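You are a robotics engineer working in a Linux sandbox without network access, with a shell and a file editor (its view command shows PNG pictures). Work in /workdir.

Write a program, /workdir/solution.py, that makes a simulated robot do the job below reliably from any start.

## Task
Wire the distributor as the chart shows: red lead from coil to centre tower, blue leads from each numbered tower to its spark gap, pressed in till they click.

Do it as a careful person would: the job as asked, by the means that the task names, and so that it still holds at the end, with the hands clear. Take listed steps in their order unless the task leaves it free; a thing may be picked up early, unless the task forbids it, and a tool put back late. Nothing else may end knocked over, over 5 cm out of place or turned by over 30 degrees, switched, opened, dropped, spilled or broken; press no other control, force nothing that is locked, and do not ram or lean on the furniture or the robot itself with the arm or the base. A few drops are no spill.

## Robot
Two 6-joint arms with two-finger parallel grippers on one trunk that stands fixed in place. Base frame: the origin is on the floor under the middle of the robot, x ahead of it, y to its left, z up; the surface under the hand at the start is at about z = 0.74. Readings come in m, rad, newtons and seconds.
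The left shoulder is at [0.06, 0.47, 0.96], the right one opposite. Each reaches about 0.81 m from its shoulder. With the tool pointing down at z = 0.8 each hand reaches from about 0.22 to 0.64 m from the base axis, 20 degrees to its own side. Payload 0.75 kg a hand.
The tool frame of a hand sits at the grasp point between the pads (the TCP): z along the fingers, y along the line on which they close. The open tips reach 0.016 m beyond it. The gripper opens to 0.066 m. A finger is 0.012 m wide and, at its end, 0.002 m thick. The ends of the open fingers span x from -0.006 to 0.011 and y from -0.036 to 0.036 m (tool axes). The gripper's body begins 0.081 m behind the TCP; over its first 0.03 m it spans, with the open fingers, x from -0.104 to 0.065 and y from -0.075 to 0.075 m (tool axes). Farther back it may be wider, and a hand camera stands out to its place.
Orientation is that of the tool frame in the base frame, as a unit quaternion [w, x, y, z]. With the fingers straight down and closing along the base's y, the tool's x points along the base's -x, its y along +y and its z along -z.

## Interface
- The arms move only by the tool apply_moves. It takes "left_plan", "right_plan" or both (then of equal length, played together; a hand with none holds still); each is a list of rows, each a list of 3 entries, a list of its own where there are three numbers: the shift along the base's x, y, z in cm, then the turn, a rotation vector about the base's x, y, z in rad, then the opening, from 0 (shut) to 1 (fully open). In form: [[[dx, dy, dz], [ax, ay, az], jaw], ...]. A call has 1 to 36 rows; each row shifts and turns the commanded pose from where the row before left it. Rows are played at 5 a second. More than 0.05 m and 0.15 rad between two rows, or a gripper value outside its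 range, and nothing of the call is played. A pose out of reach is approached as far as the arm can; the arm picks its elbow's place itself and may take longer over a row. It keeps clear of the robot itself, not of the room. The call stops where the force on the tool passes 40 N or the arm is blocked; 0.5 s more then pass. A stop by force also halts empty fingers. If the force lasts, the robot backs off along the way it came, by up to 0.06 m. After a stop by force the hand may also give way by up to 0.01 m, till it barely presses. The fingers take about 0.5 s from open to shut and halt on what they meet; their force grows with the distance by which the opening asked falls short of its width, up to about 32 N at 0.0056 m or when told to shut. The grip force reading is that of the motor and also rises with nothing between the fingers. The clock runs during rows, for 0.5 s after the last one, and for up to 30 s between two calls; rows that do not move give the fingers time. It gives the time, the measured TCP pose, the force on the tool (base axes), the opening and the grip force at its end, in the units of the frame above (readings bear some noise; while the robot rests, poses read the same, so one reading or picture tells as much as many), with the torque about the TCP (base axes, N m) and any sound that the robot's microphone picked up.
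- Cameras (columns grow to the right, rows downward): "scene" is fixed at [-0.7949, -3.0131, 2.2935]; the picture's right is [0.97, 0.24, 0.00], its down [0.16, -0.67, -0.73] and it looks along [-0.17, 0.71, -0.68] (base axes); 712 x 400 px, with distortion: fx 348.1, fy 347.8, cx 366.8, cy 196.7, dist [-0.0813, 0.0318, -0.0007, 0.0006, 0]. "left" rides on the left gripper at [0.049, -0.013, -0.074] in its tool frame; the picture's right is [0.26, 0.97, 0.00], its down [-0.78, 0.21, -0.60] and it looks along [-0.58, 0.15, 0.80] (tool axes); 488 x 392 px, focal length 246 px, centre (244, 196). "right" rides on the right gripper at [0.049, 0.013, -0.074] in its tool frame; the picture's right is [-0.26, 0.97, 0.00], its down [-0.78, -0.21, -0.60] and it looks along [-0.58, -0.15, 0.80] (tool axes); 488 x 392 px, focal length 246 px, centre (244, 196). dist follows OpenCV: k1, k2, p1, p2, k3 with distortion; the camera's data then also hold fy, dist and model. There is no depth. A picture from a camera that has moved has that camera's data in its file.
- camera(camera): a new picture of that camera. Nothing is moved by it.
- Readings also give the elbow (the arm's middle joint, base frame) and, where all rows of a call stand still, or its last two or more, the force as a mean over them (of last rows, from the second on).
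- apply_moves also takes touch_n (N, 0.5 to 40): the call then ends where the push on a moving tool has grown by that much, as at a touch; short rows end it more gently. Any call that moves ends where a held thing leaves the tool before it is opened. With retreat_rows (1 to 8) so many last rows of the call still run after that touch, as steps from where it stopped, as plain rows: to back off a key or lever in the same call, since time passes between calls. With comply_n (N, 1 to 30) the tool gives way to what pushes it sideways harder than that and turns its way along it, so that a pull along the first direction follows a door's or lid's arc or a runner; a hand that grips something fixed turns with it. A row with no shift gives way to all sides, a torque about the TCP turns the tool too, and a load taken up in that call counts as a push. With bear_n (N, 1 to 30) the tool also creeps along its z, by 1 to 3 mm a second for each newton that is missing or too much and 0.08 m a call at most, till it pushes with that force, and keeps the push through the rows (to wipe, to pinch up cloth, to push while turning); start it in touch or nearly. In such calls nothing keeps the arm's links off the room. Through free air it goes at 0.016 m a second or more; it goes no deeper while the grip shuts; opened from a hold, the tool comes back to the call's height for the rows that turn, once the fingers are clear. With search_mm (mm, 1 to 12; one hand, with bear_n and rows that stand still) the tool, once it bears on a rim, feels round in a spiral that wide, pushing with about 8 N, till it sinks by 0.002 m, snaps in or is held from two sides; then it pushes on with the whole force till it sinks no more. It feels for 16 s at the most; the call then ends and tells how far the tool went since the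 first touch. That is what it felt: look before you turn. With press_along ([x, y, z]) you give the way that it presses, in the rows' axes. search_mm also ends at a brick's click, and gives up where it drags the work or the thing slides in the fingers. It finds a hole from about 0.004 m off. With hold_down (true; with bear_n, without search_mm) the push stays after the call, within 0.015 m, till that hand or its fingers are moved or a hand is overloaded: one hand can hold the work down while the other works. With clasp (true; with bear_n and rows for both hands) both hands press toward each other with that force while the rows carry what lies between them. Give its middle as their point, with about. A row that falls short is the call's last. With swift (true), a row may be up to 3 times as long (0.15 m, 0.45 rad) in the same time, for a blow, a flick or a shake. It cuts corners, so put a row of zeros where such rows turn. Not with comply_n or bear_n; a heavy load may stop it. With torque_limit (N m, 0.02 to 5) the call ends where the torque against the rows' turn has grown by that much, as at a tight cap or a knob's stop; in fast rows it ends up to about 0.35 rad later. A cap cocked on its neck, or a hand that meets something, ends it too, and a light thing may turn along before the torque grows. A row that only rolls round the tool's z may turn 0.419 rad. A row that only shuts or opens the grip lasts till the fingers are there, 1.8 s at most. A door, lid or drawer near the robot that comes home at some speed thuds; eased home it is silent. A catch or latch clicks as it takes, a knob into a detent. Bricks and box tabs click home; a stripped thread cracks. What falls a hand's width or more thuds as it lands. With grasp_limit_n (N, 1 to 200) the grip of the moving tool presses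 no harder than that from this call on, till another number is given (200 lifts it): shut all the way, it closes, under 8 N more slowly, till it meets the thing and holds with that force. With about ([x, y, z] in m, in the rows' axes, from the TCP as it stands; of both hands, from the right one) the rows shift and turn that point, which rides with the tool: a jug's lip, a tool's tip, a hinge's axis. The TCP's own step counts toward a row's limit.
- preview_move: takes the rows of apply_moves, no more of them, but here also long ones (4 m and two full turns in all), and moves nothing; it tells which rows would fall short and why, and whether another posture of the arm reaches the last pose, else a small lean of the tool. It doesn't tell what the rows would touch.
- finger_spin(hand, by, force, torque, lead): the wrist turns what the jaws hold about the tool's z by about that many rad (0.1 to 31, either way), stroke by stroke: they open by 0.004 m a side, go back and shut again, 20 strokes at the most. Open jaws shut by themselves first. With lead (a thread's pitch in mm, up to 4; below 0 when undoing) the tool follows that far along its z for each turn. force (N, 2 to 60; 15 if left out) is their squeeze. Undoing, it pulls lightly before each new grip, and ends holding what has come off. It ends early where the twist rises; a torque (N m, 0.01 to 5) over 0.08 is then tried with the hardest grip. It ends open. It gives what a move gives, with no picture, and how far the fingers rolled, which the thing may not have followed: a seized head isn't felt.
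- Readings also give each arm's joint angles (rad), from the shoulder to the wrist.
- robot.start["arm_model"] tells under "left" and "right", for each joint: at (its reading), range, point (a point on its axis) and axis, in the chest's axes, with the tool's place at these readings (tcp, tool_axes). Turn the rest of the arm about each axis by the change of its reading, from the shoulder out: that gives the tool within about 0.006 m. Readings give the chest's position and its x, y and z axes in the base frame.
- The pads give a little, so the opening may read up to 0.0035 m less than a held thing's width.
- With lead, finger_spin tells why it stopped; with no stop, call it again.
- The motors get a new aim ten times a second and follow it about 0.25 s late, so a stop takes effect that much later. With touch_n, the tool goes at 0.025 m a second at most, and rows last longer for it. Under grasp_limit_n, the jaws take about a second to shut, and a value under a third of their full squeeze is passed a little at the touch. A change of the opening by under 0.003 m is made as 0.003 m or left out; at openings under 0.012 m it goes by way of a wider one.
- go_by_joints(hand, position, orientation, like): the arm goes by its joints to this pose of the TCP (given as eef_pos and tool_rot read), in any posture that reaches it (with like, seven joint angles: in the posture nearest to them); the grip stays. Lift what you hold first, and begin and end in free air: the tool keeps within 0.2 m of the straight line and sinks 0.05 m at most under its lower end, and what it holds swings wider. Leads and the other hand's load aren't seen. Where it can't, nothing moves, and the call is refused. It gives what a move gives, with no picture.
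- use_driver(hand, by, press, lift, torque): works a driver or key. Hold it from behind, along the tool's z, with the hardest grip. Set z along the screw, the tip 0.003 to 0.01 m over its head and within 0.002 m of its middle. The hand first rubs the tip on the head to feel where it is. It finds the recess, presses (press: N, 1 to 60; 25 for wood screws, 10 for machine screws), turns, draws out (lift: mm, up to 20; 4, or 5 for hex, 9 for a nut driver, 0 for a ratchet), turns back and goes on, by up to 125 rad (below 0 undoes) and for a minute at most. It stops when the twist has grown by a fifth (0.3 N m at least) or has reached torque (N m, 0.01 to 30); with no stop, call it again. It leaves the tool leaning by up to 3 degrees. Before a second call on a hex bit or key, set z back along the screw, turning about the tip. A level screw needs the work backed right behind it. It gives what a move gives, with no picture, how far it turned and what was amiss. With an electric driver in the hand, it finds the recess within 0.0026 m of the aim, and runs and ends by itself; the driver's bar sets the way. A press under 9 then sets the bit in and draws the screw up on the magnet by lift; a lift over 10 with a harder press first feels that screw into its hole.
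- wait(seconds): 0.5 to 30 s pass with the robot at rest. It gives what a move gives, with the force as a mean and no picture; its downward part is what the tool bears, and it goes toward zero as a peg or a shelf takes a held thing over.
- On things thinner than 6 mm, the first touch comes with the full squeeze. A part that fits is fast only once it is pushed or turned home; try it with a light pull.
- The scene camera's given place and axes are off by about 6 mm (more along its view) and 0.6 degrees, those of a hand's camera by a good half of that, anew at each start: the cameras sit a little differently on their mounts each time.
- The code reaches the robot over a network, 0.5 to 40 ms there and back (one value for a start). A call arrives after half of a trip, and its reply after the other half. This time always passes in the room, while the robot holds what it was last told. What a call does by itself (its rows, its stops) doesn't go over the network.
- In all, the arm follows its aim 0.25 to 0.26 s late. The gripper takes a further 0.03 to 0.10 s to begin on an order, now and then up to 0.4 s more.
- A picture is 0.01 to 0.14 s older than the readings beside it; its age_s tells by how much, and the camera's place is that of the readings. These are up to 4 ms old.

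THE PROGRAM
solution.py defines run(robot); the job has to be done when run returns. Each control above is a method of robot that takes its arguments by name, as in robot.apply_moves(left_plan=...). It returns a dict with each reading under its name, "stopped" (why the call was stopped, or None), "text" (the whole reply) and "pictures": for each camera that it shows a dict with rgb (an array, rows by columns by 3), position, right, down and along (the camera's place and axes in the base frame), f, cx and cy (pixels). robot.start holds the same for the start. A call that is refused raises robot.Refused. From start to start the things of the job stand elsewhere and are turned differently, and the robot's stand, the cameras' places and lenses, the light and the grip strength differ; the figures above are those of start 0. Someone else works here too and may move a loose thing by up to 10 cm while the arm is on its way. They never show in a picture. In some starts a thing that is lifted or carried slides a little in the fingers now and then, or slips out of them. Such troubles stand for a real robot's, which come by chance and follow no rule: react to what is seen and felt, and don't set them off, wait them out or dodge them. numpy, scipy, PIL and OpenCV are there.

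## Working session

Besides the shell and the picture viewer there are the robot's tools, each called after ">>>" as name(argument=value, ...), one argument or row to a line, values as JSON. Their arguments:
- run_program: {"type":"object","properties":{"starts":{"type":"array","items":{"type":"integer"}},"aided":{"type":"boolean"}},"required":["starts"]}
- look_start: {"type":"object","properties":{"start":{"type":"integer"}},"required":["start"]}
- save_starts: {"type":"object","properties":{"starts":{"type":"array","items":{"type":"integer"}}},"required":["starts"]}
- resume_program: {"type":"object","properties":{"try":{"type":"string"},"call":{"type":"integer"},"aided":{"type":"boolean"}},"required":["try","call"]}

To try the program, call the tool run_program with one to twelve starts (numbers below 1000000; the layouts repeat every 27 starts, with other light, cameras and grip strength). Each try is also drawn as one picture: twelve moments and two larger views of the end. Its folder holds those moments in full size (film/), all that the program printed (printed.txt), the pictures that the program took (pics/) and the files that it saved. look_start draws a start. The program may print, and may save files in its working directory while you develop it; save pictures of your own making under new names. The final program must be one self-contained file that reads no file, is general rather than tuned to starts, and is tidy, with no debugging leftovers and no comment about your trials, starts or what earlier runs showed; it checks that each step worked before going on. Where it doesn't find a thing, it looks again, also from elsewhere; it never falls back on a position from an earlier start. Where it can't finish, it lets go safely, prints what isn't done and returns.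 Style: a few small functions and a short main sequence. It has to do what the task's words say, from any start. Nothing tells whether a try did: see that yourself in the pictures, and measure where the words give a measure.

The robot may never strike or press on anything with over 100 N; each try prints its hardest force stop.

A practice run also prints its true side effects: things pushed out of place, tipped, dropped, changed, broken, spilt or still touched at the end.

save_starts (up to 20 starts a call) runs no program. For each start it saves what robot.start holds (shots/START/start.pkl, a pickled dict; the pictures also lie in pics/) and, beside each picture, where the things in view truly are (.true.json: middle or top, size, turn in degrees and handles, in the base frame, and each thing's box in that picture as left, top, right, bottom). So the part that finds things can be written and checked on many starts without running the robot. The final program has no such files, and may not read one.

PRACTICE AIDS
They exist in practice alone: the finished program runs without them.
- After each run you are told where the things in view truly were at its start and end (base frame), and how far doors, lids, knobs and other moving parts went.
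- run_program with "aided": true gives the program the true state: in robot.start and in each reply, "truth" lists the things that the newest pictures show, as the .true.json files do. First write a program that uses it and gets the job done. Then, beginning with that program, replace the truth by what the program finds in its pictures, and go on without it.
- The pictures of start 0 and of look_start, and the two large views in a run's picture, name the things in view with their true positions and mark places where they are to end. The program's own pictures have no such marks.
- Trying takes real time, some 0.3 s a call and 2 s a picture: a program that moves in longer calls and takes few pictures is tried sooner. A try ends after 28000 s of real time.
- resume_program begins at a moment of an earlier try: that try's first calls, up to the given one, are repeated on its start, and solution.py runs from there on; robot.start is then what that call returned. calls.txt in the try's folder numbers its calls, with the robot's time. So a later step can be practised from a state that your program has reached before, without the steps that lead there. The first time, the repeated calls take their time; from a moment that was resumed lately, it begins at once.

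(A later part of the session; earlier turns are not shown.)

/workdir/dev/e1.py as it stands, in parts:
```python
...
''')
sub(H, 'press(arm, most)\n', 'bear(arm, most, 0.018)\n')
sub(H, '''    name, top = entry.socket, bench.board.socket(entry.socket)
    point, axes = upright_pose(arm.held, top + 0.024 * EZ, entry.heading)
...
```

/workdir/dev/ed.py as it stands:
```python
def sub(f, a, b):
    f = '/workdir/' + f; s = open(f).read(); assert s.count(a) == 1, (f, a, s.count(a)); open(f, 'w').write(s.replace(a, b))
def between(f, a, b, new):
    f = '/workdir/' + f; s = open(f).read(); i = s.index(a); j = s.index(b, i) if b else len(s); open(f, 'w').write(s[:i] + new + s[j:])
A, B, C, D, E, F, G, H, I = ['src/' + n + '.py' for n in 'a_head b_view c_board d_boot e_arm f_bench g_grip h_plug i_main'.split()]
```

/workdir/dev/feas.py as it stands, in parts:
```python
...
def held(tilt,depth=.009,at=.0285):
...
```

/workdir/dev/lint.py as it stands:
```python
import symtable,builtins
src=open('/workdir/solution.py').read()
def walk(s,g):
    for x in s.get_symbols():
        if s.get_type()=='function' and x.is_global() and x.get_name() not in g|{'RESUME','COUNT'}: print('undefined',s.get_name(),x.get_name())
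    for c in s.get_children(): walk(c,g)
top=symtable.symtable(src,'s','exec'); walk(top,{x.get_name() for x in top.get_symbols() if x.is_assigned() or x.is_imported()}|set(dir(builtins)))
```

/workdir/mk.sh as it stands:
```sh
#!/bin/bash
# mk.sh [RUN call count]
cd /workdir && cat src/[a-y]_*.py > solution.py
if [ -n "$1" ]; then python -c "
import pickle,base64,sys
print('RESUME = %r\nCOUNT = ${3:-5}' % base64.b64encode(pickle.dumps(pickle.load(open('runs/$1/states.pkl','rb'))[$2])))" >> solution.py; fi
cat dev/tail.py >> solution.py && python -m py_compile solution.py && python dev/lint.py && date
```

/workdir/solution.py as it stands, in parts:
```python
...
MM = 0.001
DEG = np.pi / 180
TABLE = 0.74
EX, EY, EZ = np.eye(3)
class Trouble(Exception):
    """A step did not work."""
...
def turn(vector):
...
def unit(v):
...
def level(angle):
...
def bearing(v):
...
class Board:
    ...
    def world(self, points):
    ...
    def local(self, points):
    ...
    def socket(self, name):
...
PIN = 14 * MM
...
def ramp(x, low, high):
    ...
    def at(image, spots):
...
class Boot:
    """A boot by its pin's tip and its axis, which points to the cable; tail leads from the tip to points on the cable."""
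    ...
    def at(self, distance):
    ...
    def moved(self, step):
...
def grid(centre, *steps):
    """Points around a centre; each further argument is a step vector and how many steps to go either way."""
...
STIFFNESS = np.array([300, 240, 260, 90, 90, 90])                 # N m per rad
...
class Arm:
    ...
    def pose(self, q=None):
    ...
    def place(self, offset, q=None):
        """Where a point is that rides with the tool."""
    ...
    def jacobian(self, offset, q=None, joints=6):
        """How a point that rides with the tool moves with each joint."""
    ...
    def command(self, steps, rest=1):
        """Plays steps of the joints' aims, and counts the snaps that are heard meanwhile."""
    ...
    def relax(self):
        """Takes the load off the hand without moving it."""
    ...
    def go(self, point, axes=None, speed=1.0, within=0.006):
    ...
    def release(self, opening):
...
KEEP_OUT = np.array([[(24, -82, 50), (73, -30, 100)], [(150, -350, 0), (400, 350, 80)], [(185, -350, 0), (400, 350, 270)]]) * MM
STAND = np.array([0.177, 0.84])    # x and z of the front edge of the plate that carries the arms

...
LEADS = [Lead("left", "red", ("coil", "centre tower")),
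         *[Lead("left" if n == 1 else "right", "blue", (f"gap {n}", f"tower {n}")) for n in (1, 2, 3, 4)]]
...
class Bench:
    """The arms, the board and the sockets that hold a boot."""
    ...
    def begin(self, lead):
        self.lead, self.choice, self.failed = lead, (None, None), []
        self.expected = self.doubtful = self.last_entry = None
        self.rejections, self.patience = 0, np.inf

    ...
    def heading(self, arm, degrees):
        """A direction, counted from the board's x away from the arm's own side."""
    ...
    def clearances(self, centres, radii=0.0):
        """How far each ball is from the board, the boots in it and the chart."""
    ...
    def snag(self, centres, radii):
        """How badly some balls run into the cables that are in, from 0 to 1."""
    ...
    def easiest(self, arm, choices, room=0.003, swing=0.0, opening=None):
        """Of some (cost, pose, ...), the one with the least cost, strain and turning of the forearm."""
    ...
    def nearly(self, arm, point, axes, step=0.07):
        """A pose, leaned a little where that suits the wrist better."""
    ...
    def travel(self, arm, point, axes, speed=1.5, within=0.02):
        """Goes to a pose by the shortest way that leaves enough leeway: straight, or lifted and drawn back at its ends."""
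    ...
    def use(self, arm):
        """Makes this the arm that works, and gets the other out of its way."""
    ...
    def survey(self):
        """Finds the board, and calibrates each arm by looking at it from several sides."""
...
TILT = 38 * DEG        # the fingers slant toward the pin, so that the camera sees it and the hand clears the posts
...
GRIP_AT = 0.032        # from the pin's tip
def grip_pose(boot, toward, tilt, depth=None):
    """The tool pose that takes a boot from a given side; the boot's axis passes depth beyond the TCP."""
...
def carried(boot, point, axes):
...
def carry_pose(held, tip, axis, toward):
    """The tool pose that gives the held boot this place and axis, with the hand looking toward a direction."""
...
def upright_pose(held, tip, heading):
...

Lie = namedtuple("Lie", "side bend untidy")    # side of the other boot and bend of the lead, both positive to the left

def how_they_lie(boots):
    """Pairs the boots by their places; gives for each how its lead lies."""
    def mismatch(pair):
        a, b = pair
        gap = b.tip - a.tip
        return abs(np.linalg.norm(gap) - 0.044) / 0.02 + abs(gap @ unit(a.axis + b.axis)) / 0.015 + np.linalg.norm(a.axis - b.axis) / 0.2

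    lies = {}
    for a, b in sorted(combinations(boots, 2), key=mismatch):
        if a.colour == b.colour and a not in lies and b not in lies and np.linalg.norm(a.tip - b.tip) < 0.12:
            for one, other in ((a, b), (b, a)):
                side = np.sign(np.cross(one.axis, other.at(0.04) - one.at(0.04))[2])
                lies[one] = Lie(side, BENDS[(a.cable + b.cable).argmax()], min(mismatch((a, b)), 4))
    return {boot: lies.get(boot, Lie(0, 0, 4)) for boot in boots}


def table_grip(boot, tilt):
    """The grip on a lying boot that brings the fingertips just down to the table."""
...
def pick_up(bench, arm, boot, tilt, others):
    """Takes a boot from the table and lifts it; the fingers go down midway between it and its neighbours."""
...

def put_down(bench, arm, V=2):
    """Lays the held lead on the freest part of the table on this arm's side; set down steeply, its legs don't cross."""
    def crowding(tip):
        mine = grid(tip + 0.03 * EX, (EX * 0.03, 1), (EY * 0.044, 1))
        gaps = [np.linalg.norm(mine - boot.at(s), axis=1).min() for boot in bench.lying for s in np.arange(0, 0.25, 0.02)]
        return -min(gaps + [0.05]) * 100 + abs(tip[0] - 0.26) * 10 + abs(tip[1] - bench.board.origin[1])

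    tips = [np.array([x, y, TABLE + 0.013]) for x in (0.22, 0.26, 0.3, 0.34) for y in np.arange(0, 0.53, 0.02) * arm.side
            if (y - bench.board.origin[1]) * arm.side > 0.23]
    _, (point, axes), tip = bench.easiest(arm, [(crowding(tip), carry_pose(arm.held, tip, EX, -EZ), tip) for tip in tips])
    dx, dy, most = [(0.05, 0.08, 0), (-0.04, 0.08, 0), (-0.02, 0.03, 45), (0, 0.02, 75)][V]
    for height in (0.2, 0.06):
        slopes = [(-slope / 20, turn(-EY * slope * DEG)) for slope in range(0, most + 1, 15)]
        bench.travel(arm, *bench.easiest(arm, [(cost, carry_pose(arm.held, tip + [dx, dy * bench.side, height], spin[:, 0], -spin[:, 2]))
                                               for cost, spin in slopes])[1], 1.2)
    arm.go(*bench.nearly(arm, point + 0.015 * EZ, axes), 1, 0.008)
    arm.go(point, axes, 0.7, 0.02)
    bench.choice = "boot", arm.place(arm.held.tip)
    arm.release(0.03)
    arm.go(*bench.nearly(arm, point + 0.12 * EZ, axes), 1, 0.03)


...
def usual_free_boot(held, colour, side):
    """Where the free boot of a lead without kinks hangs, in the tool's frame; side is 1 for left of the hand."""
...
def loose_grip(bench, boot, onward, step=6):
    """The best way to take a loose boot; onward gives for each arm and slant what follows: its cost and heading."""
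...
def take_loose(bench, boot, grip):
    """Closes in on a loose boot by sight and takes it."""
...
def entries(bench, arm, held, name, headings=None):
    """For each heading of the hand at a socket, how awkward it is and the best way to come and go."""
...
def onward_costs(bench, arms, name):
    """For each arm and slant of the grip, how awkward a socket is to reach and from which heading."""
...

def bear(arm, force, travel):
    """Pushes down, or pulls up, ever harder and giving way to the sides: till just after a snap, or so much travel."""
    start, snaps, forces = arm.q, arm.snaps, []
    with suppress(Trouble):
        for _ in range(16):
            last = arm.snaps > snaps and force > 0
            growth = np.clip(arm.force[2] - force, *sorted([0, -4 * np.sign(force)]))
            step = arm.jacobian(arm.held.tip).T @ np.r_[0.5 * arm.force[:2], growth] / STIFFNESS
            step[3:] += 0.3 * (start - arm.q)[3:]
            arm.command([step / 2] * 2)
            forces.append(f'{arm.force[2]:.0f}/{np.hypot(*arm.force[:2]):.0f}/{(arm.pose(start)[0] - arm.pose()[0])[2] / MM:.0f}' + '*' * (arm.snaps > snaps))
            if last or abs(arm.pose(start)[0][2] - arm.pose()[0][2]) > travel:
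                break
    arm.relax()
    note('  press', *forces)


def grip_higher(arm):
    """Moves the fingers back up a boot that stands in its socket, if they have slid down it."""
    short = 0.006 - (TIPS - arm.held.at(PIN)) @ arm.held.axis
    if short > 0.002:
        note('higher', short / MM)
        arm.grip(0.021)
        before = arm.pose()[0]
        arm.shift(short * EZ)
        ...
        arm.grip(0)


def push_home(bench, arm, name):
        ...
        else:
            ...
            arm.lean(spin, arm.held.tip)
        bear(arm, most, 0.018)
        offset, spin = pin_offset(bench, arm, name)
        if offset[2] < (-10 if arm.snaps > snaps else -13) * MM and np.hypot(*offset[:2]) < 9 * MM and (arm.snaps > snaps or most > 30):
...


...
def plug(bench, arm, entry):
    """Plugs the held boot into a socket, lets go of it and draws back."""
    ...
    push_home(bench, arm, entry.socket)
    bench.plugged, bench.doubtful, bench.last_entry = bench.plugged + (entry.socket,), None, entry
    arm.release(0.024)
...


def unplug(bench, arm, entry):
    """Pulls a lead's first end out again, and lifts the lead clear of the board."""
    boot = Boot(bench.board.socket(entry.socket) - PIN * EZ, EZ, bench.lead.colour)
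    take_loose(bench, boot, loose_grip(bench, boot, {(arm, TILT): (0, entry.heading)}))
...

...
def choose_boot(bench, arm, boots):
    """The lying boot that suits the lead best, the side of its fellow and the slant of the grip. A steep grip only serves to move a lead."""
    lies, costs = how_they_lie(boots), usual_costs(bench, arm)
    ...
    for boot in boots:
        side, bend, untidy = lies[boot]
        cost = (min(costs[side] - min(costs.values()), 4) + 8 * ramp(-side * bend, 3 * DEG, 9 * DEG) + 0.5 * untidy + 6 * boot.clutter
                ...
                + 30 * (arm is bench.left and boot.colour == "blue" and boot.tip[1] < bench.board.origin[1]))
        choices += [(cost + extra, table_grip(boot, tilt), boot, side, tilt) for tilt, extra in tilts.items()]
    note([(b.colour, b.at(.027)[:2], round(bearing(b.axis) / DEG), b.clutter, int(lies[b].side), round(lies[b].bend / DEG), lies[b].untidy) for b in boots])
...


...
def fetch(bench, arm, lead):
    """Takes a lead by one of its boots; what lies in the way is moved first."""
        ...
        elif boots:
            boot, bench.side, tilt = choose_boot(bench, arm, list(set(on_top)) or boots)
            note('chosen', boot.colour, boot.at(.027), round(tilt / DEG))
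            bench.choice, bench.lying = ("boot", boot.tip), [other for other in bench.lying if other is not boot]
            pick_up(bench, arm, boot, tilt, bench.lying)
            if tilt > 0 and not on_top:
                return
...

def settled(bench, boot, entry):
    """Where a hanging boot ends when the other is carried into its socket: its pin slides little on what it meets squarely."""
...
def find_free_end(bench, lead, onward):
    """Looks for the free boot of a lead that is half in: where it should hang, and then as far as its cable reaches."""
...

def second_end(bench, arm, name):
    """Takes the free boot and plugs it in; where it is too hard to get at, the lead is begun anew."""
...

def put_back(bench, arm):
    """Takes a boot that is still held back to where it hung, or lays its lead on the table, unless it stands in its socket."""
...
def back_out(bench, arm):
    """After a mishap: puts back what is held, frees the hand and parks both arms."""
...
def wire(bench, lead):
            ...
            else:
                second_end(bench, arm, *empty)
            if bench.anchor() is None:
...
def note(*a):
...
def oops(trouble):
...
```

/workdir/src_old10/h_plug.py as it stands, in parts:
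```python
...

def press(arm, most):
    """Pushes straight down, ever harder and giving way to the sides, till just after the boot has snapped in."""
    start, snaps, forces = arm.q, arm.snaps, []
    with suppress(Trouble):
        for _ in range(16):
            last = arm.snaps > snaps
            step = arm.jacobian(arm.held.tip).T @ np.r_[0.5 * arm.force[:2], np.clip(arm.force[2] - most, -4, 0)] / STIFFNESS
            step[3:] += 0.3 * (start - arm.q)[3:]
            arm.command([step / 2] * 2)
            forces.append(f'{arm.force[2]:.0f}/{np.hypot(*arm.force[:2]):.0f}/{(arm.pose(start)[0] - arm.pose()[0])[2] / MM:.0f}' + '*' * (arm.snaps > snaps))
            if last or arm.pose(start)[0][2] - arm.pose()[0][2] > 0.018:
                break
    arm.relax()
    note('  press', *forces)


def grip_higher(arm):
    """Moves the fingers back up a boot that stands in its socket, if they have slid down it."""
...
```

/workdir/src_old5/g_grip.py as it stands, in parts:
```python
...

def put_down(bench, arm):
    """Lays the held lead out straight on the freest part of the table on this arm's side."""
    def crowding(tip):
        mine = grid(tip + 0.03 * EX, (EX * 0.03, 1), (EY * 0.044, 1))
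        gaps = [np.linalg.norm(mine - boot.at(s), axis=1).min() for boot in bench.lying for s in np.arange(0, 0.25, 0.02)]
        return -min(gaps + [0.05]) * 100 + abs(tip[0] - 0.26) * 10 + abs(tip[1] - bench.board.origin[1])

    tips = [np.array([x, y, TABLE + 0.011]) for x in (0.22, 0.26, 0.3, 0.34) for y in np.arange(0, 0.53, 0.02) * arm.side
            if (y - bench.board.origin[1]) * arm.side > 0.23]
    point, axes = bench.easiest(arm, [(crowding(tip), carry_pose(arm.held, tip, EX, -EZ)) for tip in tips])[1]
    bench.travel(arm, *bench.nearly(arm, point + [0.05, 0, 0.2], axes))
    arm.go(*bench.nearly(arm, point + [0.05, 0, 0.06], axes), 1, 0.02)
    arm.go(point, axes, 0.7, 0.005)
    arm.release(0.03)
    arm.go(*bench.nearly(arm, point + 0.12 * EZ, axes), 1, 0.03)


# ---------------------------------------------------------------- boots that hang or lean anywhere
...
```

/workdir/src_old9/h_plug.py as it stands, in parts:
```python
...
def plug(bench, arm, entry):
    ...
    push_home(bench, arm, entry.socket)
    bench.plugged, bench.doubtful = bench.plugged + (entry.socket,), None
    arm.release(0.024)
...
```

>>> run_program(
  starts=[4,5,15,17,24],
  aided=true,
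)

```text
start 4: the program ran to its end; ended at 407 s after 232 calls; force stops 0; side effects: wj lead a on the floor; wj lead b on the floor; wj lead a is still touched; picture: runs/032_start4/film.png
truly, at the start (base frame, m): red ignition lead middle [0.457, 0.191, 0.744]; lead boot middle [0.349, 0.186, 0.748], turned -75.0 degrees; lead boot middle [0.361, 0.143, 0.748], turned -75.0 degrees; blue ignition lead middle [0.467, 0.293, 0.744]; lead boot middle [0.343, 0.302, 0.748], turned -84.0 degrees; lead boot middle [0.347, 0.258, 0.748], turned -84.0 degrees; blue ignition lead middle [0.488, -0.337, 0.744]; lead boot middle [0.381, -0.276, 0.748], turned -110.0 degrees; lead boot middle [0.366, -0.317, 0.748], turned -110.0 degrees; blue ignition lead middle [0.484, -0.426, 0.744]; lead boot middle [0.367, -0.384, 0.748], turned -100.0 degrees; lead boot middle [0.36, -0.427, 0.748], turned -100.0 degrees; blue ignition lead middle [0.557, -0.509, 0.744]; lead boot middle [0.436, -0.48, 0.748], turned -93.0 degrees; lead boot middle [0.434, -0.524, 0.748], turned -93.0 degrees
truly, at the end (base frame, m): red ignition lead middle [0.457, 0.191, 0.744]; lead boot middle [0.349, 0.186, 0.748], turned -75.0 degrees; lead boot middle [0.361, 0.143, 0.748], turned -75.0 degrees; blue ignition lead middle [0.415, 0.422, 0.744]; lead boot middle [0.305, 0.491, 0.748], turned -111.0 degrees; lead boot middle [0.288, 0.397, 0.748], turned -91.0 degrees; blue ignition lead middle [0.391, -0.362, 0.744]; blue ignition lead middle [0.488, -0.14, 0.919]; lead boot middle [0.419, -0.141, 0.834], turned -6.0 degrees; lead boot middle [0.48, -0.148, 0.779], turned -5.0 degrees; wiring chart middle [0.721, 0.026, 0.873], turned -74.0 degrees
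Trouble("the boot won't come out of the gap 3")

start 5: the program ran to its end; ended at 402 s after 235 calls; force stops 0; side effects: wj lead b is still touched; picture: runs/032_start5/film.png
truly, at the start (base frame, m): red ignition lead middle [0.4, 0.277, 0.744]; lead boot middle [0.292, 0.272, 0.748], turned -76.0 degrees; lead boot middle [0.303, 0.23, 0.748], turned -76.0 degrees; blue ignition lead middle [0.433, 0.44, 0.744]; lead boot middle [0.311, 0.416, 0.748], turned -69.0 degrees; lead boot middle [0.327, 0.375, 0.748], turned -69.0 degrees; blue ignition lead middle [0.454, -0.184, 0.744]; lead boot middle [0.333, -0.154, 0.748], turned -94.0 degrees; lead boot middle [0.33, -0.197, 0.748], turned -94.0 degrees; blue ignition lead middle [0.476, -0.314, 0.744]; lead boot middle [0.361, -0.267, 0.748], turned -102.0 degrees; lead boot middle [0.352, -0.31, 0.748], turned -102.0 degrees; blue ignition lead middle [0.441, -0.377, 0.744]; lead boot middle [0.319, -0.352, 0.748], turned -91.0 degrees; lead boot middle [0.318, -0.396, 0.748], turned -91.0 degrees
truly, at the end (base frame, m): red ignition lead middle [0.4, 0.277, 0.744]; lead boot middle [0.292, 0.272, 0.748], turned -76.0 degrees; lead boot middle [0.303, 0.23, 0.748], turned -76.0 degrees; blue ignition lead middle [0.405, 0.571, 0.744]; lead boot middle [0.284, 0.63, 0.748], turned -105.0 degrees; lead boot middle [0.286, 0.518, 0.748], turned -80.0 degrees; blue ignition lead middle [0.394, -0.308, 0.746]; blue ignition lead middle [0.351, -0.025, 0.911]; lead boot middle [0.354, -0.033, 0.767], turned -6.0 degrees; lead boot middle [0.419, -0.041, 0.833], turned -6.0 degrees; blue ignition lead middle [0.368, -0.39, 0.744]; wiring chart middle [0.746, 0.1, 0.873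], turned -97.0 degrees
Trouble("the boot won't come out of the gap 3")

start 15: the program ran to its end; ended at 444 s after 246 calls; force stops 0; side effects: wj lead b is still touched; picture: runs/032_start15/film.png
truly, at the start (base frame, m): red ignition lead middle [0.374, 0.221, 0.758]; lead boot middle [0.282, 0.273, 0.748], turned -109.0 degrees; lead boot middle [0.268, 0.231, 0.748], turned -109.0 degrees; blue ignition lead middle [0.43, 0.429, 0.744]; lead boot middle [0.31, 0.461, 0.748], turned -95.0 degrees; lead boot middle [0.306, 0.417, 0.748], turned -95.0 degrees; blue ignition lead middle [0.423, -0.125, 0.744]; lead boot middle [0.297, -0.141, 0.748], turned -59.0 degrees; lead boot middle [0.319, -0.178, 0.748], turned -59.0 degrees; blue ignition lead middle [0.523, -0.215, 0.744]; lead boot middle [0.399, -0.206, 0.748], turned -84.0 degrees; lead boot middle [0.404, -0.25, 0.748], turned -84.0 degrees; blue ignition lead middle [0.375, -0.34, 0.744]; lead boot middle [0.273, -0.27, 0.748], turned -115.0 degrees; lead boot middle [0.254, -0.31, 0.748], turned -115.0 degrees; wiring chart middle [0.689, 0.138, 0.873], turned -89.0 degrees
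truly, at the end (base frame, m): red ignition lead middle [0.374, 0.221, 0.758]; lead boot middle [0.282, 0.273, 0.748], turned -109.0 degrees; lead boot middle [0.268, 0.231, 0.748], turned -109.0 degrees; blue ignition lead middle [0.46, 0.361, 0.744]; lead boot middle [0.354, 0.429, 0.748], turned -111.0 degrees; lead boot middle [0.332, 0.357, 0.748], turned -98.0 degrees; blue ignition lead middle [0.393, -0.495, 0.744]; blue ignition lead middle [0.308, 0.06, 0.905]; lead boot middle [0.312, 0.03, 0.766], turned 1.0 degrees; lead boot middle [0.369, 0.01, 0.836], turned 20.0 degrees; blue ignition lead middle [0.361, -0.139, 0.765]; lead boot middle [0.273, -0.232, 0.75], turned -29.0 degrees; lead boot middle [0.341, -0.259, 0.748], turned -20.0 degrees; wiring chart middle [0.689, 0.138, 0.873], turned -89.0 degrees
Trouble("the boot won't come out of the gap 3")

start 17: the program ran to its end; ended at 415 s after 231 calls; force stops 1, the hardest at 40 N; side effects: wj lead b is still touched; picture: runs/032_start17/film.png
truly, at the start (base frame, m): red ignition lead middle [0.35, 0.196, 0.744]; lead boot middle [0.245, 0.216, 0.748], turned -89.0 degrees; lead boot middle [0.244, 0.172, 0.748], turned -89.0 degrees; blue ignition lead middle [0.485, 0.312, 0.744]; lead boot middle [0.36, 0.314, 0.748], turned -81.0 degrees; lead boot middle [0.368, 0.27, 0.748], turned -81.0 degrees; blue ignition lead middle [0.409, -0.216, 0.744]; lead boot middle [0.282, -0.212, 0.748], turned -73.0 degrees; lead boot middle [0.296, -0.254, 0.748], turned -73.0 degrees; blue ignition lead middle [0.384, -0.336, 0.744]; lead boot middle [0.264, -0.306, 0.748], turned -94.0 degrees; lead boot middle [0.261, -0.35, 0.748], turned -94.0 degrees; blue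 ignition lead middle [0.386, -0.488, 0.744]; lead boot middle [0.28, -0.425, 0.748], turned -111.0 degrees; lead boot middle [0.264, -0.466, 0.748], turned -111.0 degrees; wiring chart middle [0.704, 0.07, 0.873], turned -87.0 degrees
truly, at the end (base frame, m): red ignition lead middle [0.35, 0.196, 0.744]; lead boot middle [0.245, 0.216, 0.748], turned -89.0 degrees; lead boot middle [0.244, 0.172, 0.748], turned -89.0 degrees; blue ignition lead middle [0.41, 0.464, 0.744]; lead boot middle [0.293, 0.533, 0.748], turned -110.0 degrees; lead boot middle [0.288, 0.418, 0.748], turned -84.0 degrees; blue ignition lead middle [0.363, -0.316, 0.753]; lead boot middle [0.26, -0.267, 0.749], turned -113.0 degrees; blue ignition lead middle [0.384, -0.336, 0.744]; lead boot middle [0.261, -0.35, 0.748], turned -93.0 degrees; blue ignition lead middle [0.299, -0.093, 0.912]; lead boot middle [0.305, -0.103, 0.767], turned 8.0 degrees; lead boot middle [0.368, -0.091, 0.834], turned 10.0 degrees; wiring chart middle [0.704, 0.07, 0.873], turned -87.0 degrees
Trouble("the boot won't come out of the gap 3")

start 24: the program ran to its end; ended at 597 s after 327 calls; force stops 0; side effects: none; picture: runs/032_start24/film.png
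truly, at the start (base frame, m): red ignition lead middle [0.31, 0.134, 0.745]; lead boot middle [0.203, 0.126, 0.748], turned -74.0 degrees; lead boot middle [0.214, 0.085, 0.749], turned -74.0 degrees; blue ignition lead middle [0.348, 0.22, 0.744]; lead boot middle [0.227, 0.245, 0.748], turned -91.0 degrees; lead boot middle [0.226, 0.201, 0.748], turned -91.0 degrees; blue ignition lead middle [0.366, -0.281, 0.744]; lead boot middle [0.245, -0.254, 0.748], turned -92.0 degrees; lead boot middle [0.243, -0.298, 0.748], turned -92.0 degrees; blue ignition lead middle [0.383, -0.417, 0.744]; lead boot middle [0.273, -0.359, 0.748], turned -108.0 degrees; lead boot middle [0.26, -0.401, 0.748], turned -108.0 degrees; blue ignition lead middle [0.389, -0.5, 0.744]; lead boot middle [0.27, -0.464, 0.748], turned -97.0 degrees; lead boot middle [0.265, -0.508, 0.748], turned -97.0 degrees; wiring chart middle [0.678, -0.135, 0.873], turned -100.0 degrees
truly, at the end (base frame, m): red ignition lead middle [0.31, 0.134, 0.745]; blue ignition lead middle [0.394, 0.375, 0.746]; lead boot middle [0.275, 0.336, 0.748], turned -64.0 degrees; lead boot middle [0.285, 0.343, 0.765], turned -85.0 degrees; blue ignition lead middle [0.366, -0.278, 0.744]; lead boot middle [0.245, -0.254, 0.748], turned -92.0 degrees; lead boot middle [0.242, -0.295, 0.748], turned -91.0 degrees; blue ignition lead middle [0.405, -0.365, 0.744]; lead boot middle [0.284, -0.316, 0.748], turned -97.0 degrees; lead boot middle [0.287, -0.433, 0.748], turned -70.0 degrees; blue ignition lead middle [0.341, -0.19, 0.936]; lead boot middle [0.318, -0.141, 0.831], turned -60.0 degrees; lead boot middle [0.319, -0.224, 0.805], turned -59.0 degrees; wiring chart middle [0.678, -0.135, 0.873], turned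 -100.0 degrees
```

```bash
cd /workdir && for s in 4 5 15 17 24; do echo "# $s"; grep -E "PUT|OOPS|filled|empty|press|!!" runs/032_start$s/notes.txt | cut -d' ' -f2- | cut -c1-200; grep -B3 EXC runs/032_start$s/notes.txt | grep off; done; cd dev; python w.py 4 0.62 $(for s in 4 5 15 17 24; do echo 032_$s:$(grep PUT ../runs/032_start$s/notes.txt | sort -k4 | cut -d' ' -f2 | tr -d p | paste -sd,); done)
```

```text
# 4
p15 PUT 3 1.00 [0.26  0.4   0.754]
p22 PUT 0 1.00 [ 0.259 -0.521  0.753]
p29 PUT 1 -1.00 [ 0.259 -0.299  0.753]
p35 !! False (heard: thud)
p36 PUT 2 0 [ 0.216 -0.377  0.756]
p54   press 5/3/1 5/6/4 10/4/5 15/0/6 14/6/8 14/6/9* 18/6/10*
p60   press -0/4/-0 -4/3/-0 -7/3/-0 -14/1/0 -16/2/-0 -15/4/-0 -16/5/-1 -17/4/-2 -17/6/-2 -19/5/-2 -20/5/-2 -20/5/-2 -21/5/-2 -23/4/-2 -20/9/-2 -20/7/-2
# 5
p15 PUT 3 1.00 [0.261 0.52  0.753]
p22 PUT 0 1.00 [ 0.263 -0.5    0.752]
p29 PUT 1 -1.00 [ 0.258 -0.201  0.752]
p36 PUT 2 1.00 [ 0.218 -0.42   0.753]
p42 !! False (heard: thud)
p56   press 4/2/3 7/3/5 11/2/6 16/3/7 17/5/7 17/8/8 19/4/11* 28/3/11*
p62 !! False (stopped in row 3 (right hand): the arm was blocked; the commanded pose is now the measured one)
p62   press -2/6/0 -3/5/-0 -5/1/-0 -12/4/-0 -11/2/-0 -16/1/-1 -18/3/-2 -19/1/-2 -17/6/-2 -21/3/-3 -20/7/-3 -22/4/-3 -24/5/-3 -26/8/-3 -24/4/-3
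# 15
p16 PUT 3 1.00 [0.3   0.36  0.754]
p23 PUT 0 -1.00 [ 0.262 -0.441  0.753]
p30 PUT 1 -1.00 [ 0.26  -0.14   0.754]
p37 PUT 2 -1.00 [ 0.261 -0.22   0.753]
p60   press 5/2/-1 6/1/1 8/3/2 11/2/3 11/4/3 16/5/4 18/5/4 18/7/6 21/2/8* 24/3/8*
p66 !! False (stopped in row 3 (right hand): the arm was blocked; the commanded pose is now the measured one)
p66   press 2/4/0 -6/2/-0 -12/1/-0 -13/2/-0 -19/2/-1 -18/4/-1 -21/3/-2 -19/3/-2 -24/7/-2 -25/2/-2 -23/5/-3 -23/5/-4 -22/6/-4
# 17
p16 PUT 2 1.00 [0.259 0.42  0.753]
p21 !! False (stopped in row 1 (right hand): the force on the tool passed its limit at 40 N ; the commanded pose is now the measured one)
p21 OOPS the right arm did not get through its move (stopped in row 1 fetch/pick_up/shut_on/grip/command
p29 PUT 0 -1.00 [ 0.221 -0.281  0.756]
p36 PUT 1 -1.00 [ 0.261 -0.38   0.754]
p57   press 4/4/3 6/4/4 9/2/5 10/5/9 10/5/10* 16/1/10*
p63   press -2/5/0 -6/1/0 -8/2/-0 -10/2/-0 -11/3/-1 -14/4/-1 -15/4/-2 -14/5/-2 -17/5/-2 -18/2/-3 -17/4/-3 -18/7/-3 -19/7/-3 -18/5/-3 -20/6/-3 -20/5/-3
# 24
p17 PUT 1 1.00 [0.262 0.339 0.765]
p24 PUT 2 -1.00 [ 0.26  -0.32   0.754]
p31 PUT 3 -1.00 [ 0.22  -0.42   0.754]
p38 PUT 0 1.00 [ 0.303 -0.52   0.755]
p58   press 6/7/1 6/7/3 6/8/4 7/6/5 12/3/6 12/5/5 12/6/8 11/7/10* 13/6/10*
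p64 !! False (heard: pop)
p64   press 4/6/0 -3/1/0 -8/2/0 -9/2/-0 -10/3/-0 -13/1/-0 -14/7/-2 -12/5/-2 -16/3/-2 -14/6/-4 -14/8/-5 -10/9/-9 -3/1/-26
p78   press 4/2/2 6/4/3 4/6/5 6/6/5 6/4/5 8/4/6 8/2/6 6/2/6 13/1/7 13/2/6 8/3/7 11/0/7 10/0/7 10/0/7 11/1/8 12/5/7
p81 filled gap 2 1.00 0
p82 filled gap 2 0.55 0.40
p83 filled gap 2 0.00 0.44
p83 empty? False
p84 filled gap 3 1.00 0.84
p85 filled gap 3 1.00 0.68
p86 filled gap 3 1.00 0.90
p92   press 7/2/0 13/2/0 11/3/2* 14/2/4*
```

View /workdir/pics/a.png

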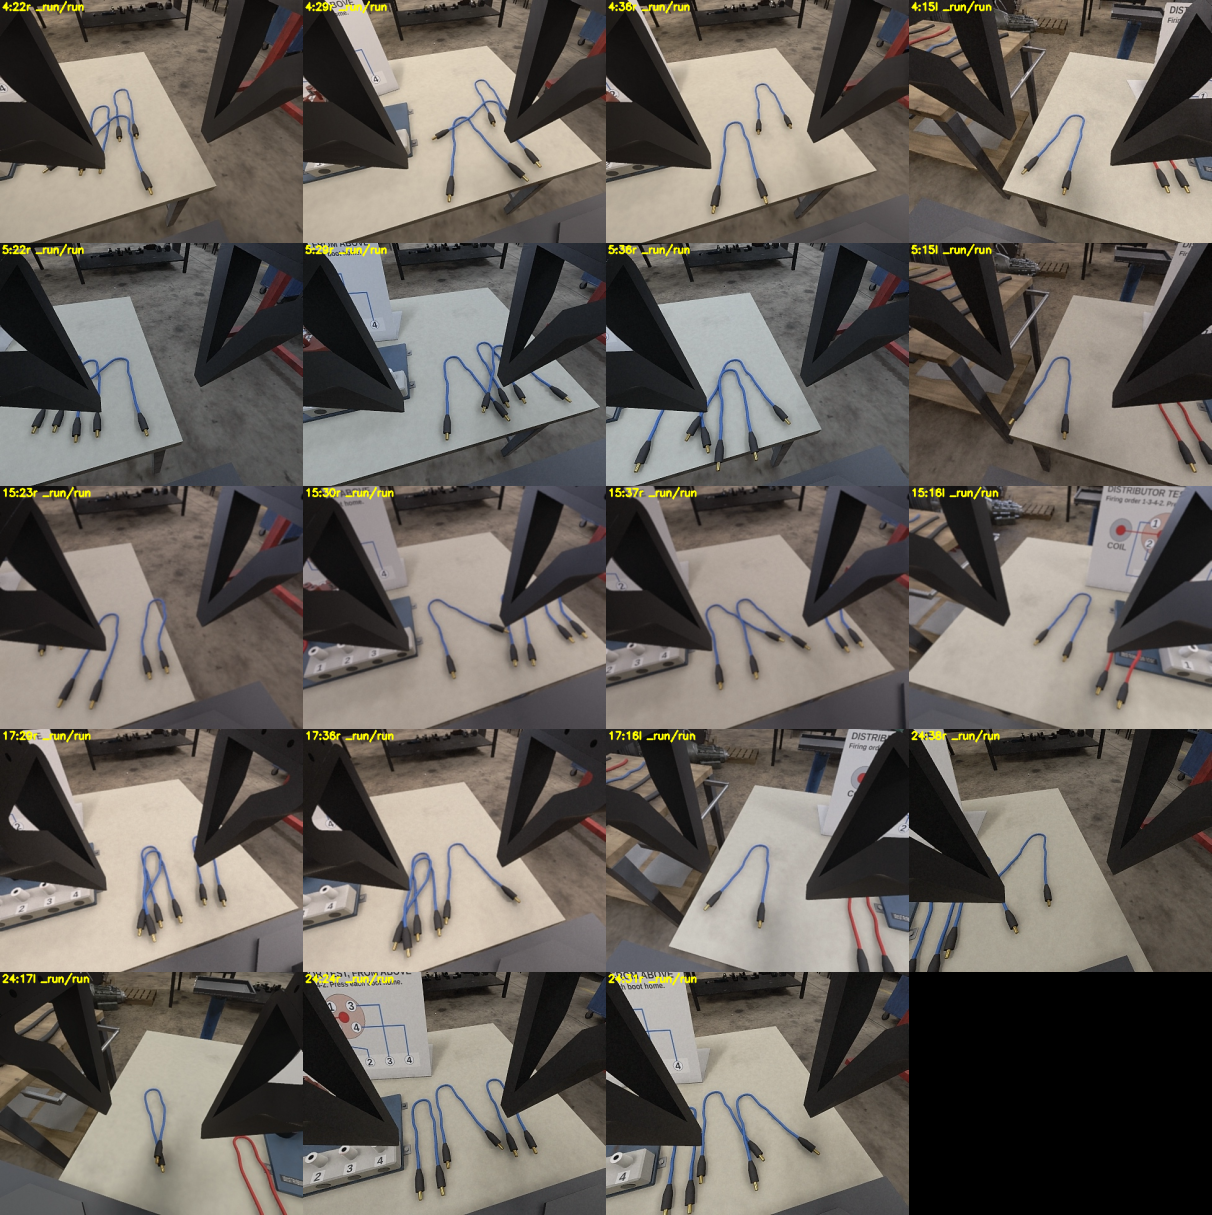

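```bash
cd /workdir/dev && cat > e3.py <<'EOF'
from ed import *
between(H, '\n\ndef unplug', None, '')
between(H, 'def bear(', 'def grip_higher', '''def press(arm, most):
    """Pushes straight down, ever harder and giving way to the sides, till just after the boot has snapped in."""
    start, snaps, forces = arm.q, arm.snaps, []
    with suppress(Trouble):
        for _ in range(16):
            last = arm.snaps > snaps
            step = arm.jacobian(arm.held.tip).T @ np.r_[0.5 * arm.force[:2], np.clip(arm.force[2] - most, -4, 0)] / STIFFNESS
            step[3:] += 0.3 * (start - arm.q)[3:]
            arm.command([step / 2] * 2)
            forces.append(f'{arm.force[2]:.0f}/{np.hypot(*arm.force[:2]):.0f}/{(arm.pose(start)[0] - arm.pose()[0])[2] / MM:.0f}' + '*' * (arm.snaps > snaps))
            if last or arm.pose(start)[0][2] - arm.pose()[0][2] > 0.018:
                break
    arm.relax()
    note('  press', *forces)


''')
sub(H, 'bear(arm, most, 0.018)\n', 'press(arm, most)\n')
sub(H, 'bench.plugged, bench.doubtful, bench.last_entry = bench.plugged + (entry.socket,), None, entry', 'bench.plugged, bench.doubtful = bench.plugged + (entry.socket,), None')
sub(F, 'self.expected = self.doubtful = self.last_entry = None', 'self.expected = self.doubtful = None')
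between(G, 'def put_down(', '    arm.go(*bench.nearly(arm, point + 0.015 * EZ', '''def put_down(bench, arm):
    """Lays the held lead on the freest part of the table on this arm's side; set down steeply, its legs don't cross."""
    def crowding(tip):
        mine = grid(tip + [0.1, 0.035 * bench.side, 0], (EX * 0.025, 4), (EY * 0.0175, 2 if bench.side else 4))
        gaps = [np.linalg.norm(mine - boot.at(s), axis=1).min() for boot in bench.lying for s in np.arange(0, 0.22, 0.02)]
        aside = (mine[:, 1] - bench.board.origin[1]) * arm.side
        return (5 * ramp(min(gaps, default=1), 0.04, 0) + 0.3 * sum(gap < 0.015 for gap in gaps) + abs(tip[0] - 0.26) * 10 + aside.min()
                + 30 * (aside.min() < 0.19) + 30 * (aside.max() > TABLE_SIDES[arm.name] - 0.05))

    tips = [np.array([x, y, TABLE + 0.013]) for x in (0.22, 0.26, 0.3, 0.34) for y in np.arange(0, 0.57, 0.02) * arm.side
            if x > bench.board.origin[0] - 0.24]
    _, (point, axes), tip = bench.easiest(arm, [(crowding(tip), carry_pose(arm.held, tip, EX, -EZ), tip) for tip in tips])
    slopes = [(-slope / 20, turn(-EY * slope * DEG)) for slope in range(0, 76, 15)]
    for height in (0.2, 0.06):
        above = tip + [0, -0.015 * bench.side, height]
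        bench.travel(arm, *bench.easiest(arm, [(cost, carry_pose(arm.held, above, spin[:, 0], -spin[:, 2])) for cost, spin in slopes])[1], 1.2)
''')
sub(F, "STAND = np.array", "TABLE_SIDES = {\"left\": 0.58, \"right\": 0.65}    # from the board's middle\nSTAND = np.array")
sub(G, 'Lie = namedtuple("Lie", "side bend untidy")    # side of the other boot and bend of the lead, both positive to the left', 'Lie = namedtuple("Lie", "fellow side bend untidy")    # side of the fellow boot and bend of the lead are positive to the left')
sub(G, 'lies[one] = Lie(side,', 'lies[one] = Lie(other, side,')
sub(G, 'Lie(0, 0, 4)', 'Lie(None, 0, 0, 4)')
sub(I, 'side, bend, untidy = lies[boot]', '_, side, bend, untidy = lies[boot]')
sub(I, 'table_grip(boot, tilt), boot, side, tilt)', 'table_grip(boot, tilt), boot, lies[boot], tilt)')
sub(I, 'the side of its fellow and the slant', 'how its lead lies and the slant')
sub(I, 'boot, bench.side, tilt = choose_boot(', 'boot, lie, tilt = choose_boot(')
sub(I, '''            bench.choice, bench.lying = ("boot", boot.tip), [other for other in bench.lying if other is not boot]
            pick_up(bench, arm, boot, tilt, bench.lying)
''', '''            bench.choice, bench.side, others = ("boot", boot.tip), lie.side, bench.lying
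            bench.lying = [other for other in others if other not in (boot, lie.fellow)]
            pick_up(bench, arm, boot, tilt, others)
''')
between(I, 'def second_end(', 'def put_back', '''def better_place(bench, boot, onward):
    """The way round the lead's first socket to where its free boot would be easier to take, as places of the pin."""
    anchor, choices = bench.anchor(), []
    for swing in np.array([-120, -90, -60, -30, 30, 60, 90, 120]) * DEG:
        arc = np.array([anchor + 0.085 * level(bearing(boot.tip - anchor) + share * swing) for share in (1 / 3, 2 / 3, 1)])
        plumb = arc[-1] - np.outer(np.arange(0, anchor[2] - TABLE, 0.002), EZ)
        foot = plumb[bench.clearances(plumb) > 0].min(axis=0, initial=2)
        if foot[2] < TABLE + 0.03 and bench.clearances(arc - 0.015 * EZ).min() > 0:
            cost = loose_grip(bench, Boot(foot, EZ), onward, 10).cost + 3 * abs(swing) + 30 * bench.snag(arc + 0.06 * EZ, 0.01)
            choices.append((cost, [*arc - 0.005 * EZ, foot]))
    if not choices:
        raise Trouble("there is no better place for the free boot")
    return min(choices, key=lambda choice: choice[0])[1]


def draw_out(bench, boot, onward):
    """Lifts a free boot that can't be got at by its cable, and stands it in a better place."""
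    tips, along = better_place(bench, boot, onward), unit(boot.tail[-1] - boot.tail[-5])
    piece = Boot(boot.tip + boot.tail[-3] - GRIP_AT * along, along)
    grip = loose_grip(bench, piece, {(arm, TILT): (-5 * arm.side * np.sign(tips[-1] - boot.tip)[1], bench.heading(arm, 60)) for arm in bench.arms})
    arm, (point, axes) = grip.arm, grip_pose(piece, grip.toward, TILT, 0.004)
    note('draw', arm.name, grip.cost, round(bearing(grip.toward) / DEG), (bench.board.local(np.array([boot.tip, point, *tips])) / MM).round().tolist())
    bench.use(arm)
    bench.choice, arm.opening = (arm.name, grip.toward), 0.036
    bench.travel(arm, *bench.nearly(arm, point - 0.06 * axes[:, 2], axes))
    arm.go(point, axes, 0.6, 0.004)
    arm.grip(0)
    note('cable', arm.width / MM)
    if not 0.002 < arm.width < 0.011:
        raise Trouble("the fingers missed the cable")
    for tip in (np.r_[boot.tip[:2], tips[0][2]], *tips):
        arm.go(*bench.nearly(arm, point + tip - boot.tip, axes), 0.6, 0.015)
    bench.expected = Boot(tips[-1], EZ, boot.colour)
    arm.release(0.036)
    arm.go(*bench.nearly(arm, arm.pose()[0] - 0.06 * axes[:, 2], axes), 1, 0.03)


def second_end(bench, name):
    """Takes the free boot and plugs it in; where it is too hard to get at, it is only moved."""
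    onward = onward_costs(bench, bench.arms, name)
    boot = next(filter(None, find_free_end(bench, bench.lead, onward)), None)
    if not boot:
        raise Trouble(f"the free boot for the {name} can't be found")
    grip, bench.expected = loose_grip(bench, boot, onward), boot
    if grip.cost > bench.patience and len(boot.tail) and boot.colour == "blue":
        bench.patience += 10
        return draw_out(bench, boot, onward)
    bench.patience -= 3
    take_loose(bench, boot, grip)
    plug(bench, grip.arm, min(entries(bench, grip.arm, grip.arm.held, name)))


''')
sub(I, 'second_end(bench, arm, *empty)', 'second_end(bench, *empty)')
EOF
python e3.py && cat > exp.py <<'EOF'

def _run(robot):
    bench = Bench(robot); bench.survey(); arm = bench.right
    bench.begin(LEADS[2]); fetch(bench, arm, bench.lead); put_down(bench, arm); tip = bench.choice[1]; note('PUT', bench.side, tip)
    bench.plugged = LEADS[0].sockets + LEADS[1].sockets
    fetch(bench, arm, bench.lead); note('side', bench.side); entry, = entries(bench, arm, arm.held, 'gap 2', [78 * DEG])
    bench.expected = settled(bench, carried(usual_free_boot(arm.held, 'blue', bench.side), *upright_pose(arm.held, bench.board.socket('gap 2') - PIN * EZ, entry.heading)), entry)
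    plug(bench, arm, entry); bench.patience = 15
    for _ in range(3):
        if 'tower 2' not in bench.plugged:
            try: second_end(bench, 'tower 2')
            except Trouble as t: oops(t); back_out(bench, bench.busy)
    print(bench.plugged)
EOF
cd .. && ./mk.sh && cat dev/exp.py >> solution.py && cd dev && python - <<'EOF'
from t_plan2 import *
for xy in ((.38,.08),(.43,.04),(.48,-.06)):
    b=Bench(R); b.board=Board(*xy,0); b.plugged=LEADS[0].sockets+LEADS[1].sockets+('gap 2',); b.lead=LEADS[2]; a=b.busy=b.right
    on=onward_costs(b,b.arms,'tower 2'); B=Boot(b.board.world(np.array([0,-35,14])*MM),EZ,'blue'); t=better_place(b,B,on); print((b.board.local(np.array(t))/MM).round().tolist(), loose_grip(b,Boot(t[-1],EZ),on).cost, loose_grip(b,B,on).cost)
EOF
```

```text
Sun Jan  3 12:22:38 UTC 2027
[[17.0, -53.0, 74.0], [11.0, -66.0, 74.0], [2.0, -78.0, 74.0], [2.0, -78.0, 15.0]] 14.202558943276898 25.689894492815316
[[17.0, -53.0, 74.0], [11.0, -66.0, 74.0], [2.0, -78.0, 74.0], [2.0, -78.0, 15.0]] 14.202558943276854 25.689894492815302
[[-8.0, -89.0, 74.0], [-62.0, -110.0, 74.0], [-117.0, -91.0, 74.0], [-117.0, -91.0, 1.0]] 7.6039551913913 25.689894492815267
```

```bash
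cd /workdir/dev && python - <<'EOF'
from ed import *
sub(I,'bench.clearances(arc - 0.015 * EZ).min() > 0','bench.clearances(arc + 0.004 * EZ).min() > 0')
sub(I,'[*arc - 0.005 * EZ, foot]','[*arc + 0.004 * EZ, foot]')
sub(I,'.cost + 3 * abs(swing) + 30','.cost + abs(swing) + 30')
from t_plan2 import *
for xy in ((.38,.08),(.38,-.06),(.43,.04)):
    b=Bench(R); b.board=Board(*xy,0); b.plugged=LEADS[0].sockets+LEADS[1].sockets+('gap 2',); b.lead=LEADS[2]; a=b.busy=b.right
    on=onward_costs(b,b.arms,'tower 2'); B=Boot(b.board.world(np.array([0,-35,14])*MM),EZ,'blue'); t=better_place(b,B,on); print((b.board.local(np.array(t))/MM).round().tolist())
    for p in ((-34,-104,15),(-117,-91,1),(-135,-70,1),(-148,-30,1)):
        g=loose_grip(b,Boot(b.board.world(np.array(p)*MM),EZ),on,10); print(p,round(g.cost,1),g.arm.name[0],round(bearing(g.toward)/DEG),end=' | ')
    print()
EOF
```

```text
[[17.0, -53.0, 83.0], [11.0, -66.0, 83.0], [2.0, -78.0, 83.0], [2.0, -78.0, 15.0]]
(-34, -104, 15) 25.9 r 133 | (-117, -91, 1) 46.9 r 83 | (-135, -70, 1) 32.7 l -97 | (-148, -30, 1) 31.6 r 103 | 
[[17.0, -53.0, 83.0], [11.0, -66.0, 83.0], [2.0, -78.0, 83.0], [2.0, -78.0, 15.0]]
(-34, -104, 15) 25.9 r 133 | (-117, -91, 1) 54.2 r 93 | (-135, -70, 1) 34.5 l -97 | (-148, -30, 1) 31.6 r 103 | 
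[[-8.0, -89.0, 83.0], [-62.0, -110.0, 83.0], [-117.0, -91.0, 83.0], [-117.0, -91.0, 1.0]]
(-34, -104, 15) 25.9 r 133 | (-117, -91, 1) 13.0 l -47 | (-135, -70, 1) 8.9 l -77 | (-148, -30, 1) 3.7 l -87 | 
```

```bash
cd /workdir && ./mk.sh && cat dev/exp.py >> solution.py
```

```text
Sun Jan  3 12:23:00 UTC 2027
```

>>> run_program(
  starts=[15,17,24],
  aided=true,
)

```text
start 15: the program ran to its end; ended at 746 s after 280 calls; force stops 2, the hardest at 48 N; side effects: none; picture: runs/033_start15/film.png
truly, at the start (base frame, m): red ignition lead middle [0.374, 0.221, 0.758]; lead boot middle [0.282, 0.273, 0.748], turned -109.0 degrees; lead boot middle [0.268, 0.231, 0.748], turned -109.0 degrees; blue ignition lead middle [0.43, 0.429, 0.744]; lead boot middle [0.31, 0.461, 0.748], turned -95.0 degrees; lead boot middle [0.306, 0.417, 0.748], turned -95.0 degrees; blue ignition lead middle [0.423, -0.125, 0.744]; lead boot middle [0.297, -0.141, 0.748], turned -59.0 degrees; lead boot middle [0.319, -0.178, 0.748], turned -59.0 degrees; blue ignition lead middle [0.523, -0.215, 0.744]; lead boot middle [0.399, -0.206, 0.748], turned -84.0 degrees; lead boot middle [0.404, -0.25, 0.748], turned -84.0 degrees; blue ignition lead middle [0.375, -0.34, 0.744]; lead boot middle [0.273, -0.27, 0.748], turned -115.0 degrees; lead boot middle [0.254, -0.31, 0.748], turned -115.0 degrees; wiring chart middle [0.689, 0.138, 0.873], turned -89.0 degrees
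truly, at the end (base frame, m): red ignition lead middle [0.374, 0.221, 0.758]; lead boot middle [0.282, 0.273, 0.748], turned -109.0 degrees; lead boot middle [0.268, 0.231, 0.748], turned -109.0 degrees; blue ignition lead middle [0.43, 0.429, 0.744]; lead boot middle [0.31, 0.461, 0.748], turned -95.0 degrees; lead boot middle [0.306, 0.417, 0.748], turned -95.0 degrees; blue ignition lead middle [0.407, -0.494, 0.697]; lead boot middle [0.272, -0.425, 0.749], turned -27.0 degrees; blue ignition lead middle [0.523, -0.213, 0.744]; lead boot middle [0.399, -0.205, 0.748], turned -85.0 degrees; lead boot middle [0.404, -0.228, 0.748], turned -95.0 degrees; blue ignition lead middle [0.36, -0.023, 0.819]; lead boot middle [0.367, 0.062, 0.831], turned -23.0 degrees; lead boot middle [0.436, 0.071, 0.764], turned -32.0 degrees
('coil', 'centre tower', 'gap 1', 'tower 1', 'gap 2')

start 17: the program ran to its end; ended at 388 s after 200 calls; force stops 0; side effects: none; picture: runs/033_start17/film.png
truly, at the start (base frame, m): red ignition lead middle [0.35, 0.196, 0.744]; lead boot middle [0.245, 0.216, 0.748], turned -89.0 degrees; lead boot middle [0.244, 0.172, 0.748], turned -89.0 degrees; blue ignition lead middle [0.485, 0.312, 0.744]; lead boot middle [0.36, 0.314, 0.748], turned -81.0 degrees; lead boot middle [0.368, 0.27, 0.748], turned -81.0 degrees; blue ignition lead middle [0.409, -0.216, 0.744]; lead boot middle [0.282, -0.212, 0.748], turned -73.0 degrees; lead boot middle [0.296, -0.254, 0.748], turned -73.0 degrees; blue ignition lead middle [0.384, -0.336, 0.744]; lead boot middle [0.264, -0.306, 0.748], turned -94.0 degrees; lead boot middle [0.261, -0.35, 0.748], turned -94.0 degrees; blue ignition lead middle [0.386, -0.488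, 0.744]; lead boot middle [0.28, -0.425, 0.748], turned -111.0 degrees; lead boot middle [0.264, -0.466, 0.748], turned -111.0 degrees; wiring chart middle [0.704, 0.07, 0.873], turned -87.0 degrees
truly, at the end (base frame, m): red ignition lead middle [0.35, 0.196, 0.744]; lead boot middle [0.245, 0.216, 0.748], turned -89.0 degrees; lead boot middle [0.244, 0.172, 0.748], turned -89.0 degrees; blue ignition lead middle [0.485, 0.312, 0.744]; lead boot middle [0.36, 0.314, 0.748], turned -81.0 degrees; lead boot middle [0.368, 0.27, 0.748], turned -81.0 degrees; blue ignition lead middle [0.395, -0.244, 0.744]; lead boot middle [0.279, -0.196, 0.748], turned -91.0 degrees; lead boot middle [0.271, -0.262, 0.748], turned -82.0 degrees; blue ignition lead middle [0.429, -0.05, 0.949]; lead boot middle [0.368, -0.038, 0.831], turned -15.0 degrees; lead boot middle [0.456, 0.024, 0.895], turned -63.0 degrees; blue ignition lead middle [0.386, -0.488, 0.744]; lead boot middle [0.28, -0.425, 0.748], turned -111.0 degrees; lead boot middle [0.264, -0.466, 0.748], turned -111.0 degrees; wiring chart middle [0.704, 0.07, 0.873], turned -87.0 degrees
('coil', 'centre tower', 'gap 1', 'tower 1', 'gap 2', 'tower 2')

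start 24: the program ran to its end; ended at 349 s after 192 calls; force stops 0; side effects: none; picture: runs/033_start24/film.png
truly, at the start (base frame, m): red ignition lead middle [0.31, 0.134, 0.745]; lead boot middle [0.203, 0.126, 0.748], turned -74.0 degrees; lead boot middle [0.214, 0.085, 0.749], turned -74.0 degrees; blue ignition lead middle [0.348, 0.22, 0.744]; lead boot middle [0.227, 0.245, 0.748], turned -91.0 degrees; lead boot middle [0.226, 0.201, 0.748], turned -91.0 degrees; blue ignition lead middle [0.366, -0.281, 0.744]; lead boot middle [0.245, -0.254, 0.748], turned -92.0 degrees; lead boot middle [0.243, -0.298, 0.748], turned -92.0 degrees; blue ignition lead middle [0.383, -0.417, 0.744]; lead boot middle [0.273, -0.359, 0.748], turned -108.0 degrees; lead boot middle [0.26, -0.401, 0.748], turned -108.0 degrees; blue ignition lead middle [0.389, -0.5, 0.744]; lead boot middle [0.27, -0.464, 0.748], turned -97.0 degrees; lead boot middle [0.265, -0.508, 0.748], turned -97.0 degrees; wiring chart middle [0.678, -0.135, 0.873], turned -100.0 degrees
truly, at the end (base frame, m): red ignition lead middle [0.31, 0.134, 0.745]; lead boot middle [0.203, 0.126, 0.748], turned -74.0 degrees; lead boot middle [0.214, 0.085, 0.749], turned -74.0 degrees; blue ignition lead middle [0.348, 0.22, 0.744]; lead boot middle [0.227, 0.245, 0.748], turned -91.0 degrees; lead boot middle [0.226, 0.201, 0.748], turned -91.0 degrees; blue ignition lead middle [0.366, -0.28, 0.744]; lead boot middle [0.245, -0.254, 0.748], turned -92.0 degrees; blue ignition lead middle [0.339, -0.062, 0.976]; lead boot middle [0.318, -0.088, 0.831], turned -13.0 degrees; lead boot middle [0.406, -0.026, 0.895], turned -19.0 degrees; blue ignition lead middle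 [0.389, -0.5, 0.744]; wiring chart middle [0.678, -0.135, 0.873], turned -100.0 degrees
('coil', 'centre tower', 'gap 1', 'tower 1', 'gap 2', 'tower 2')
```

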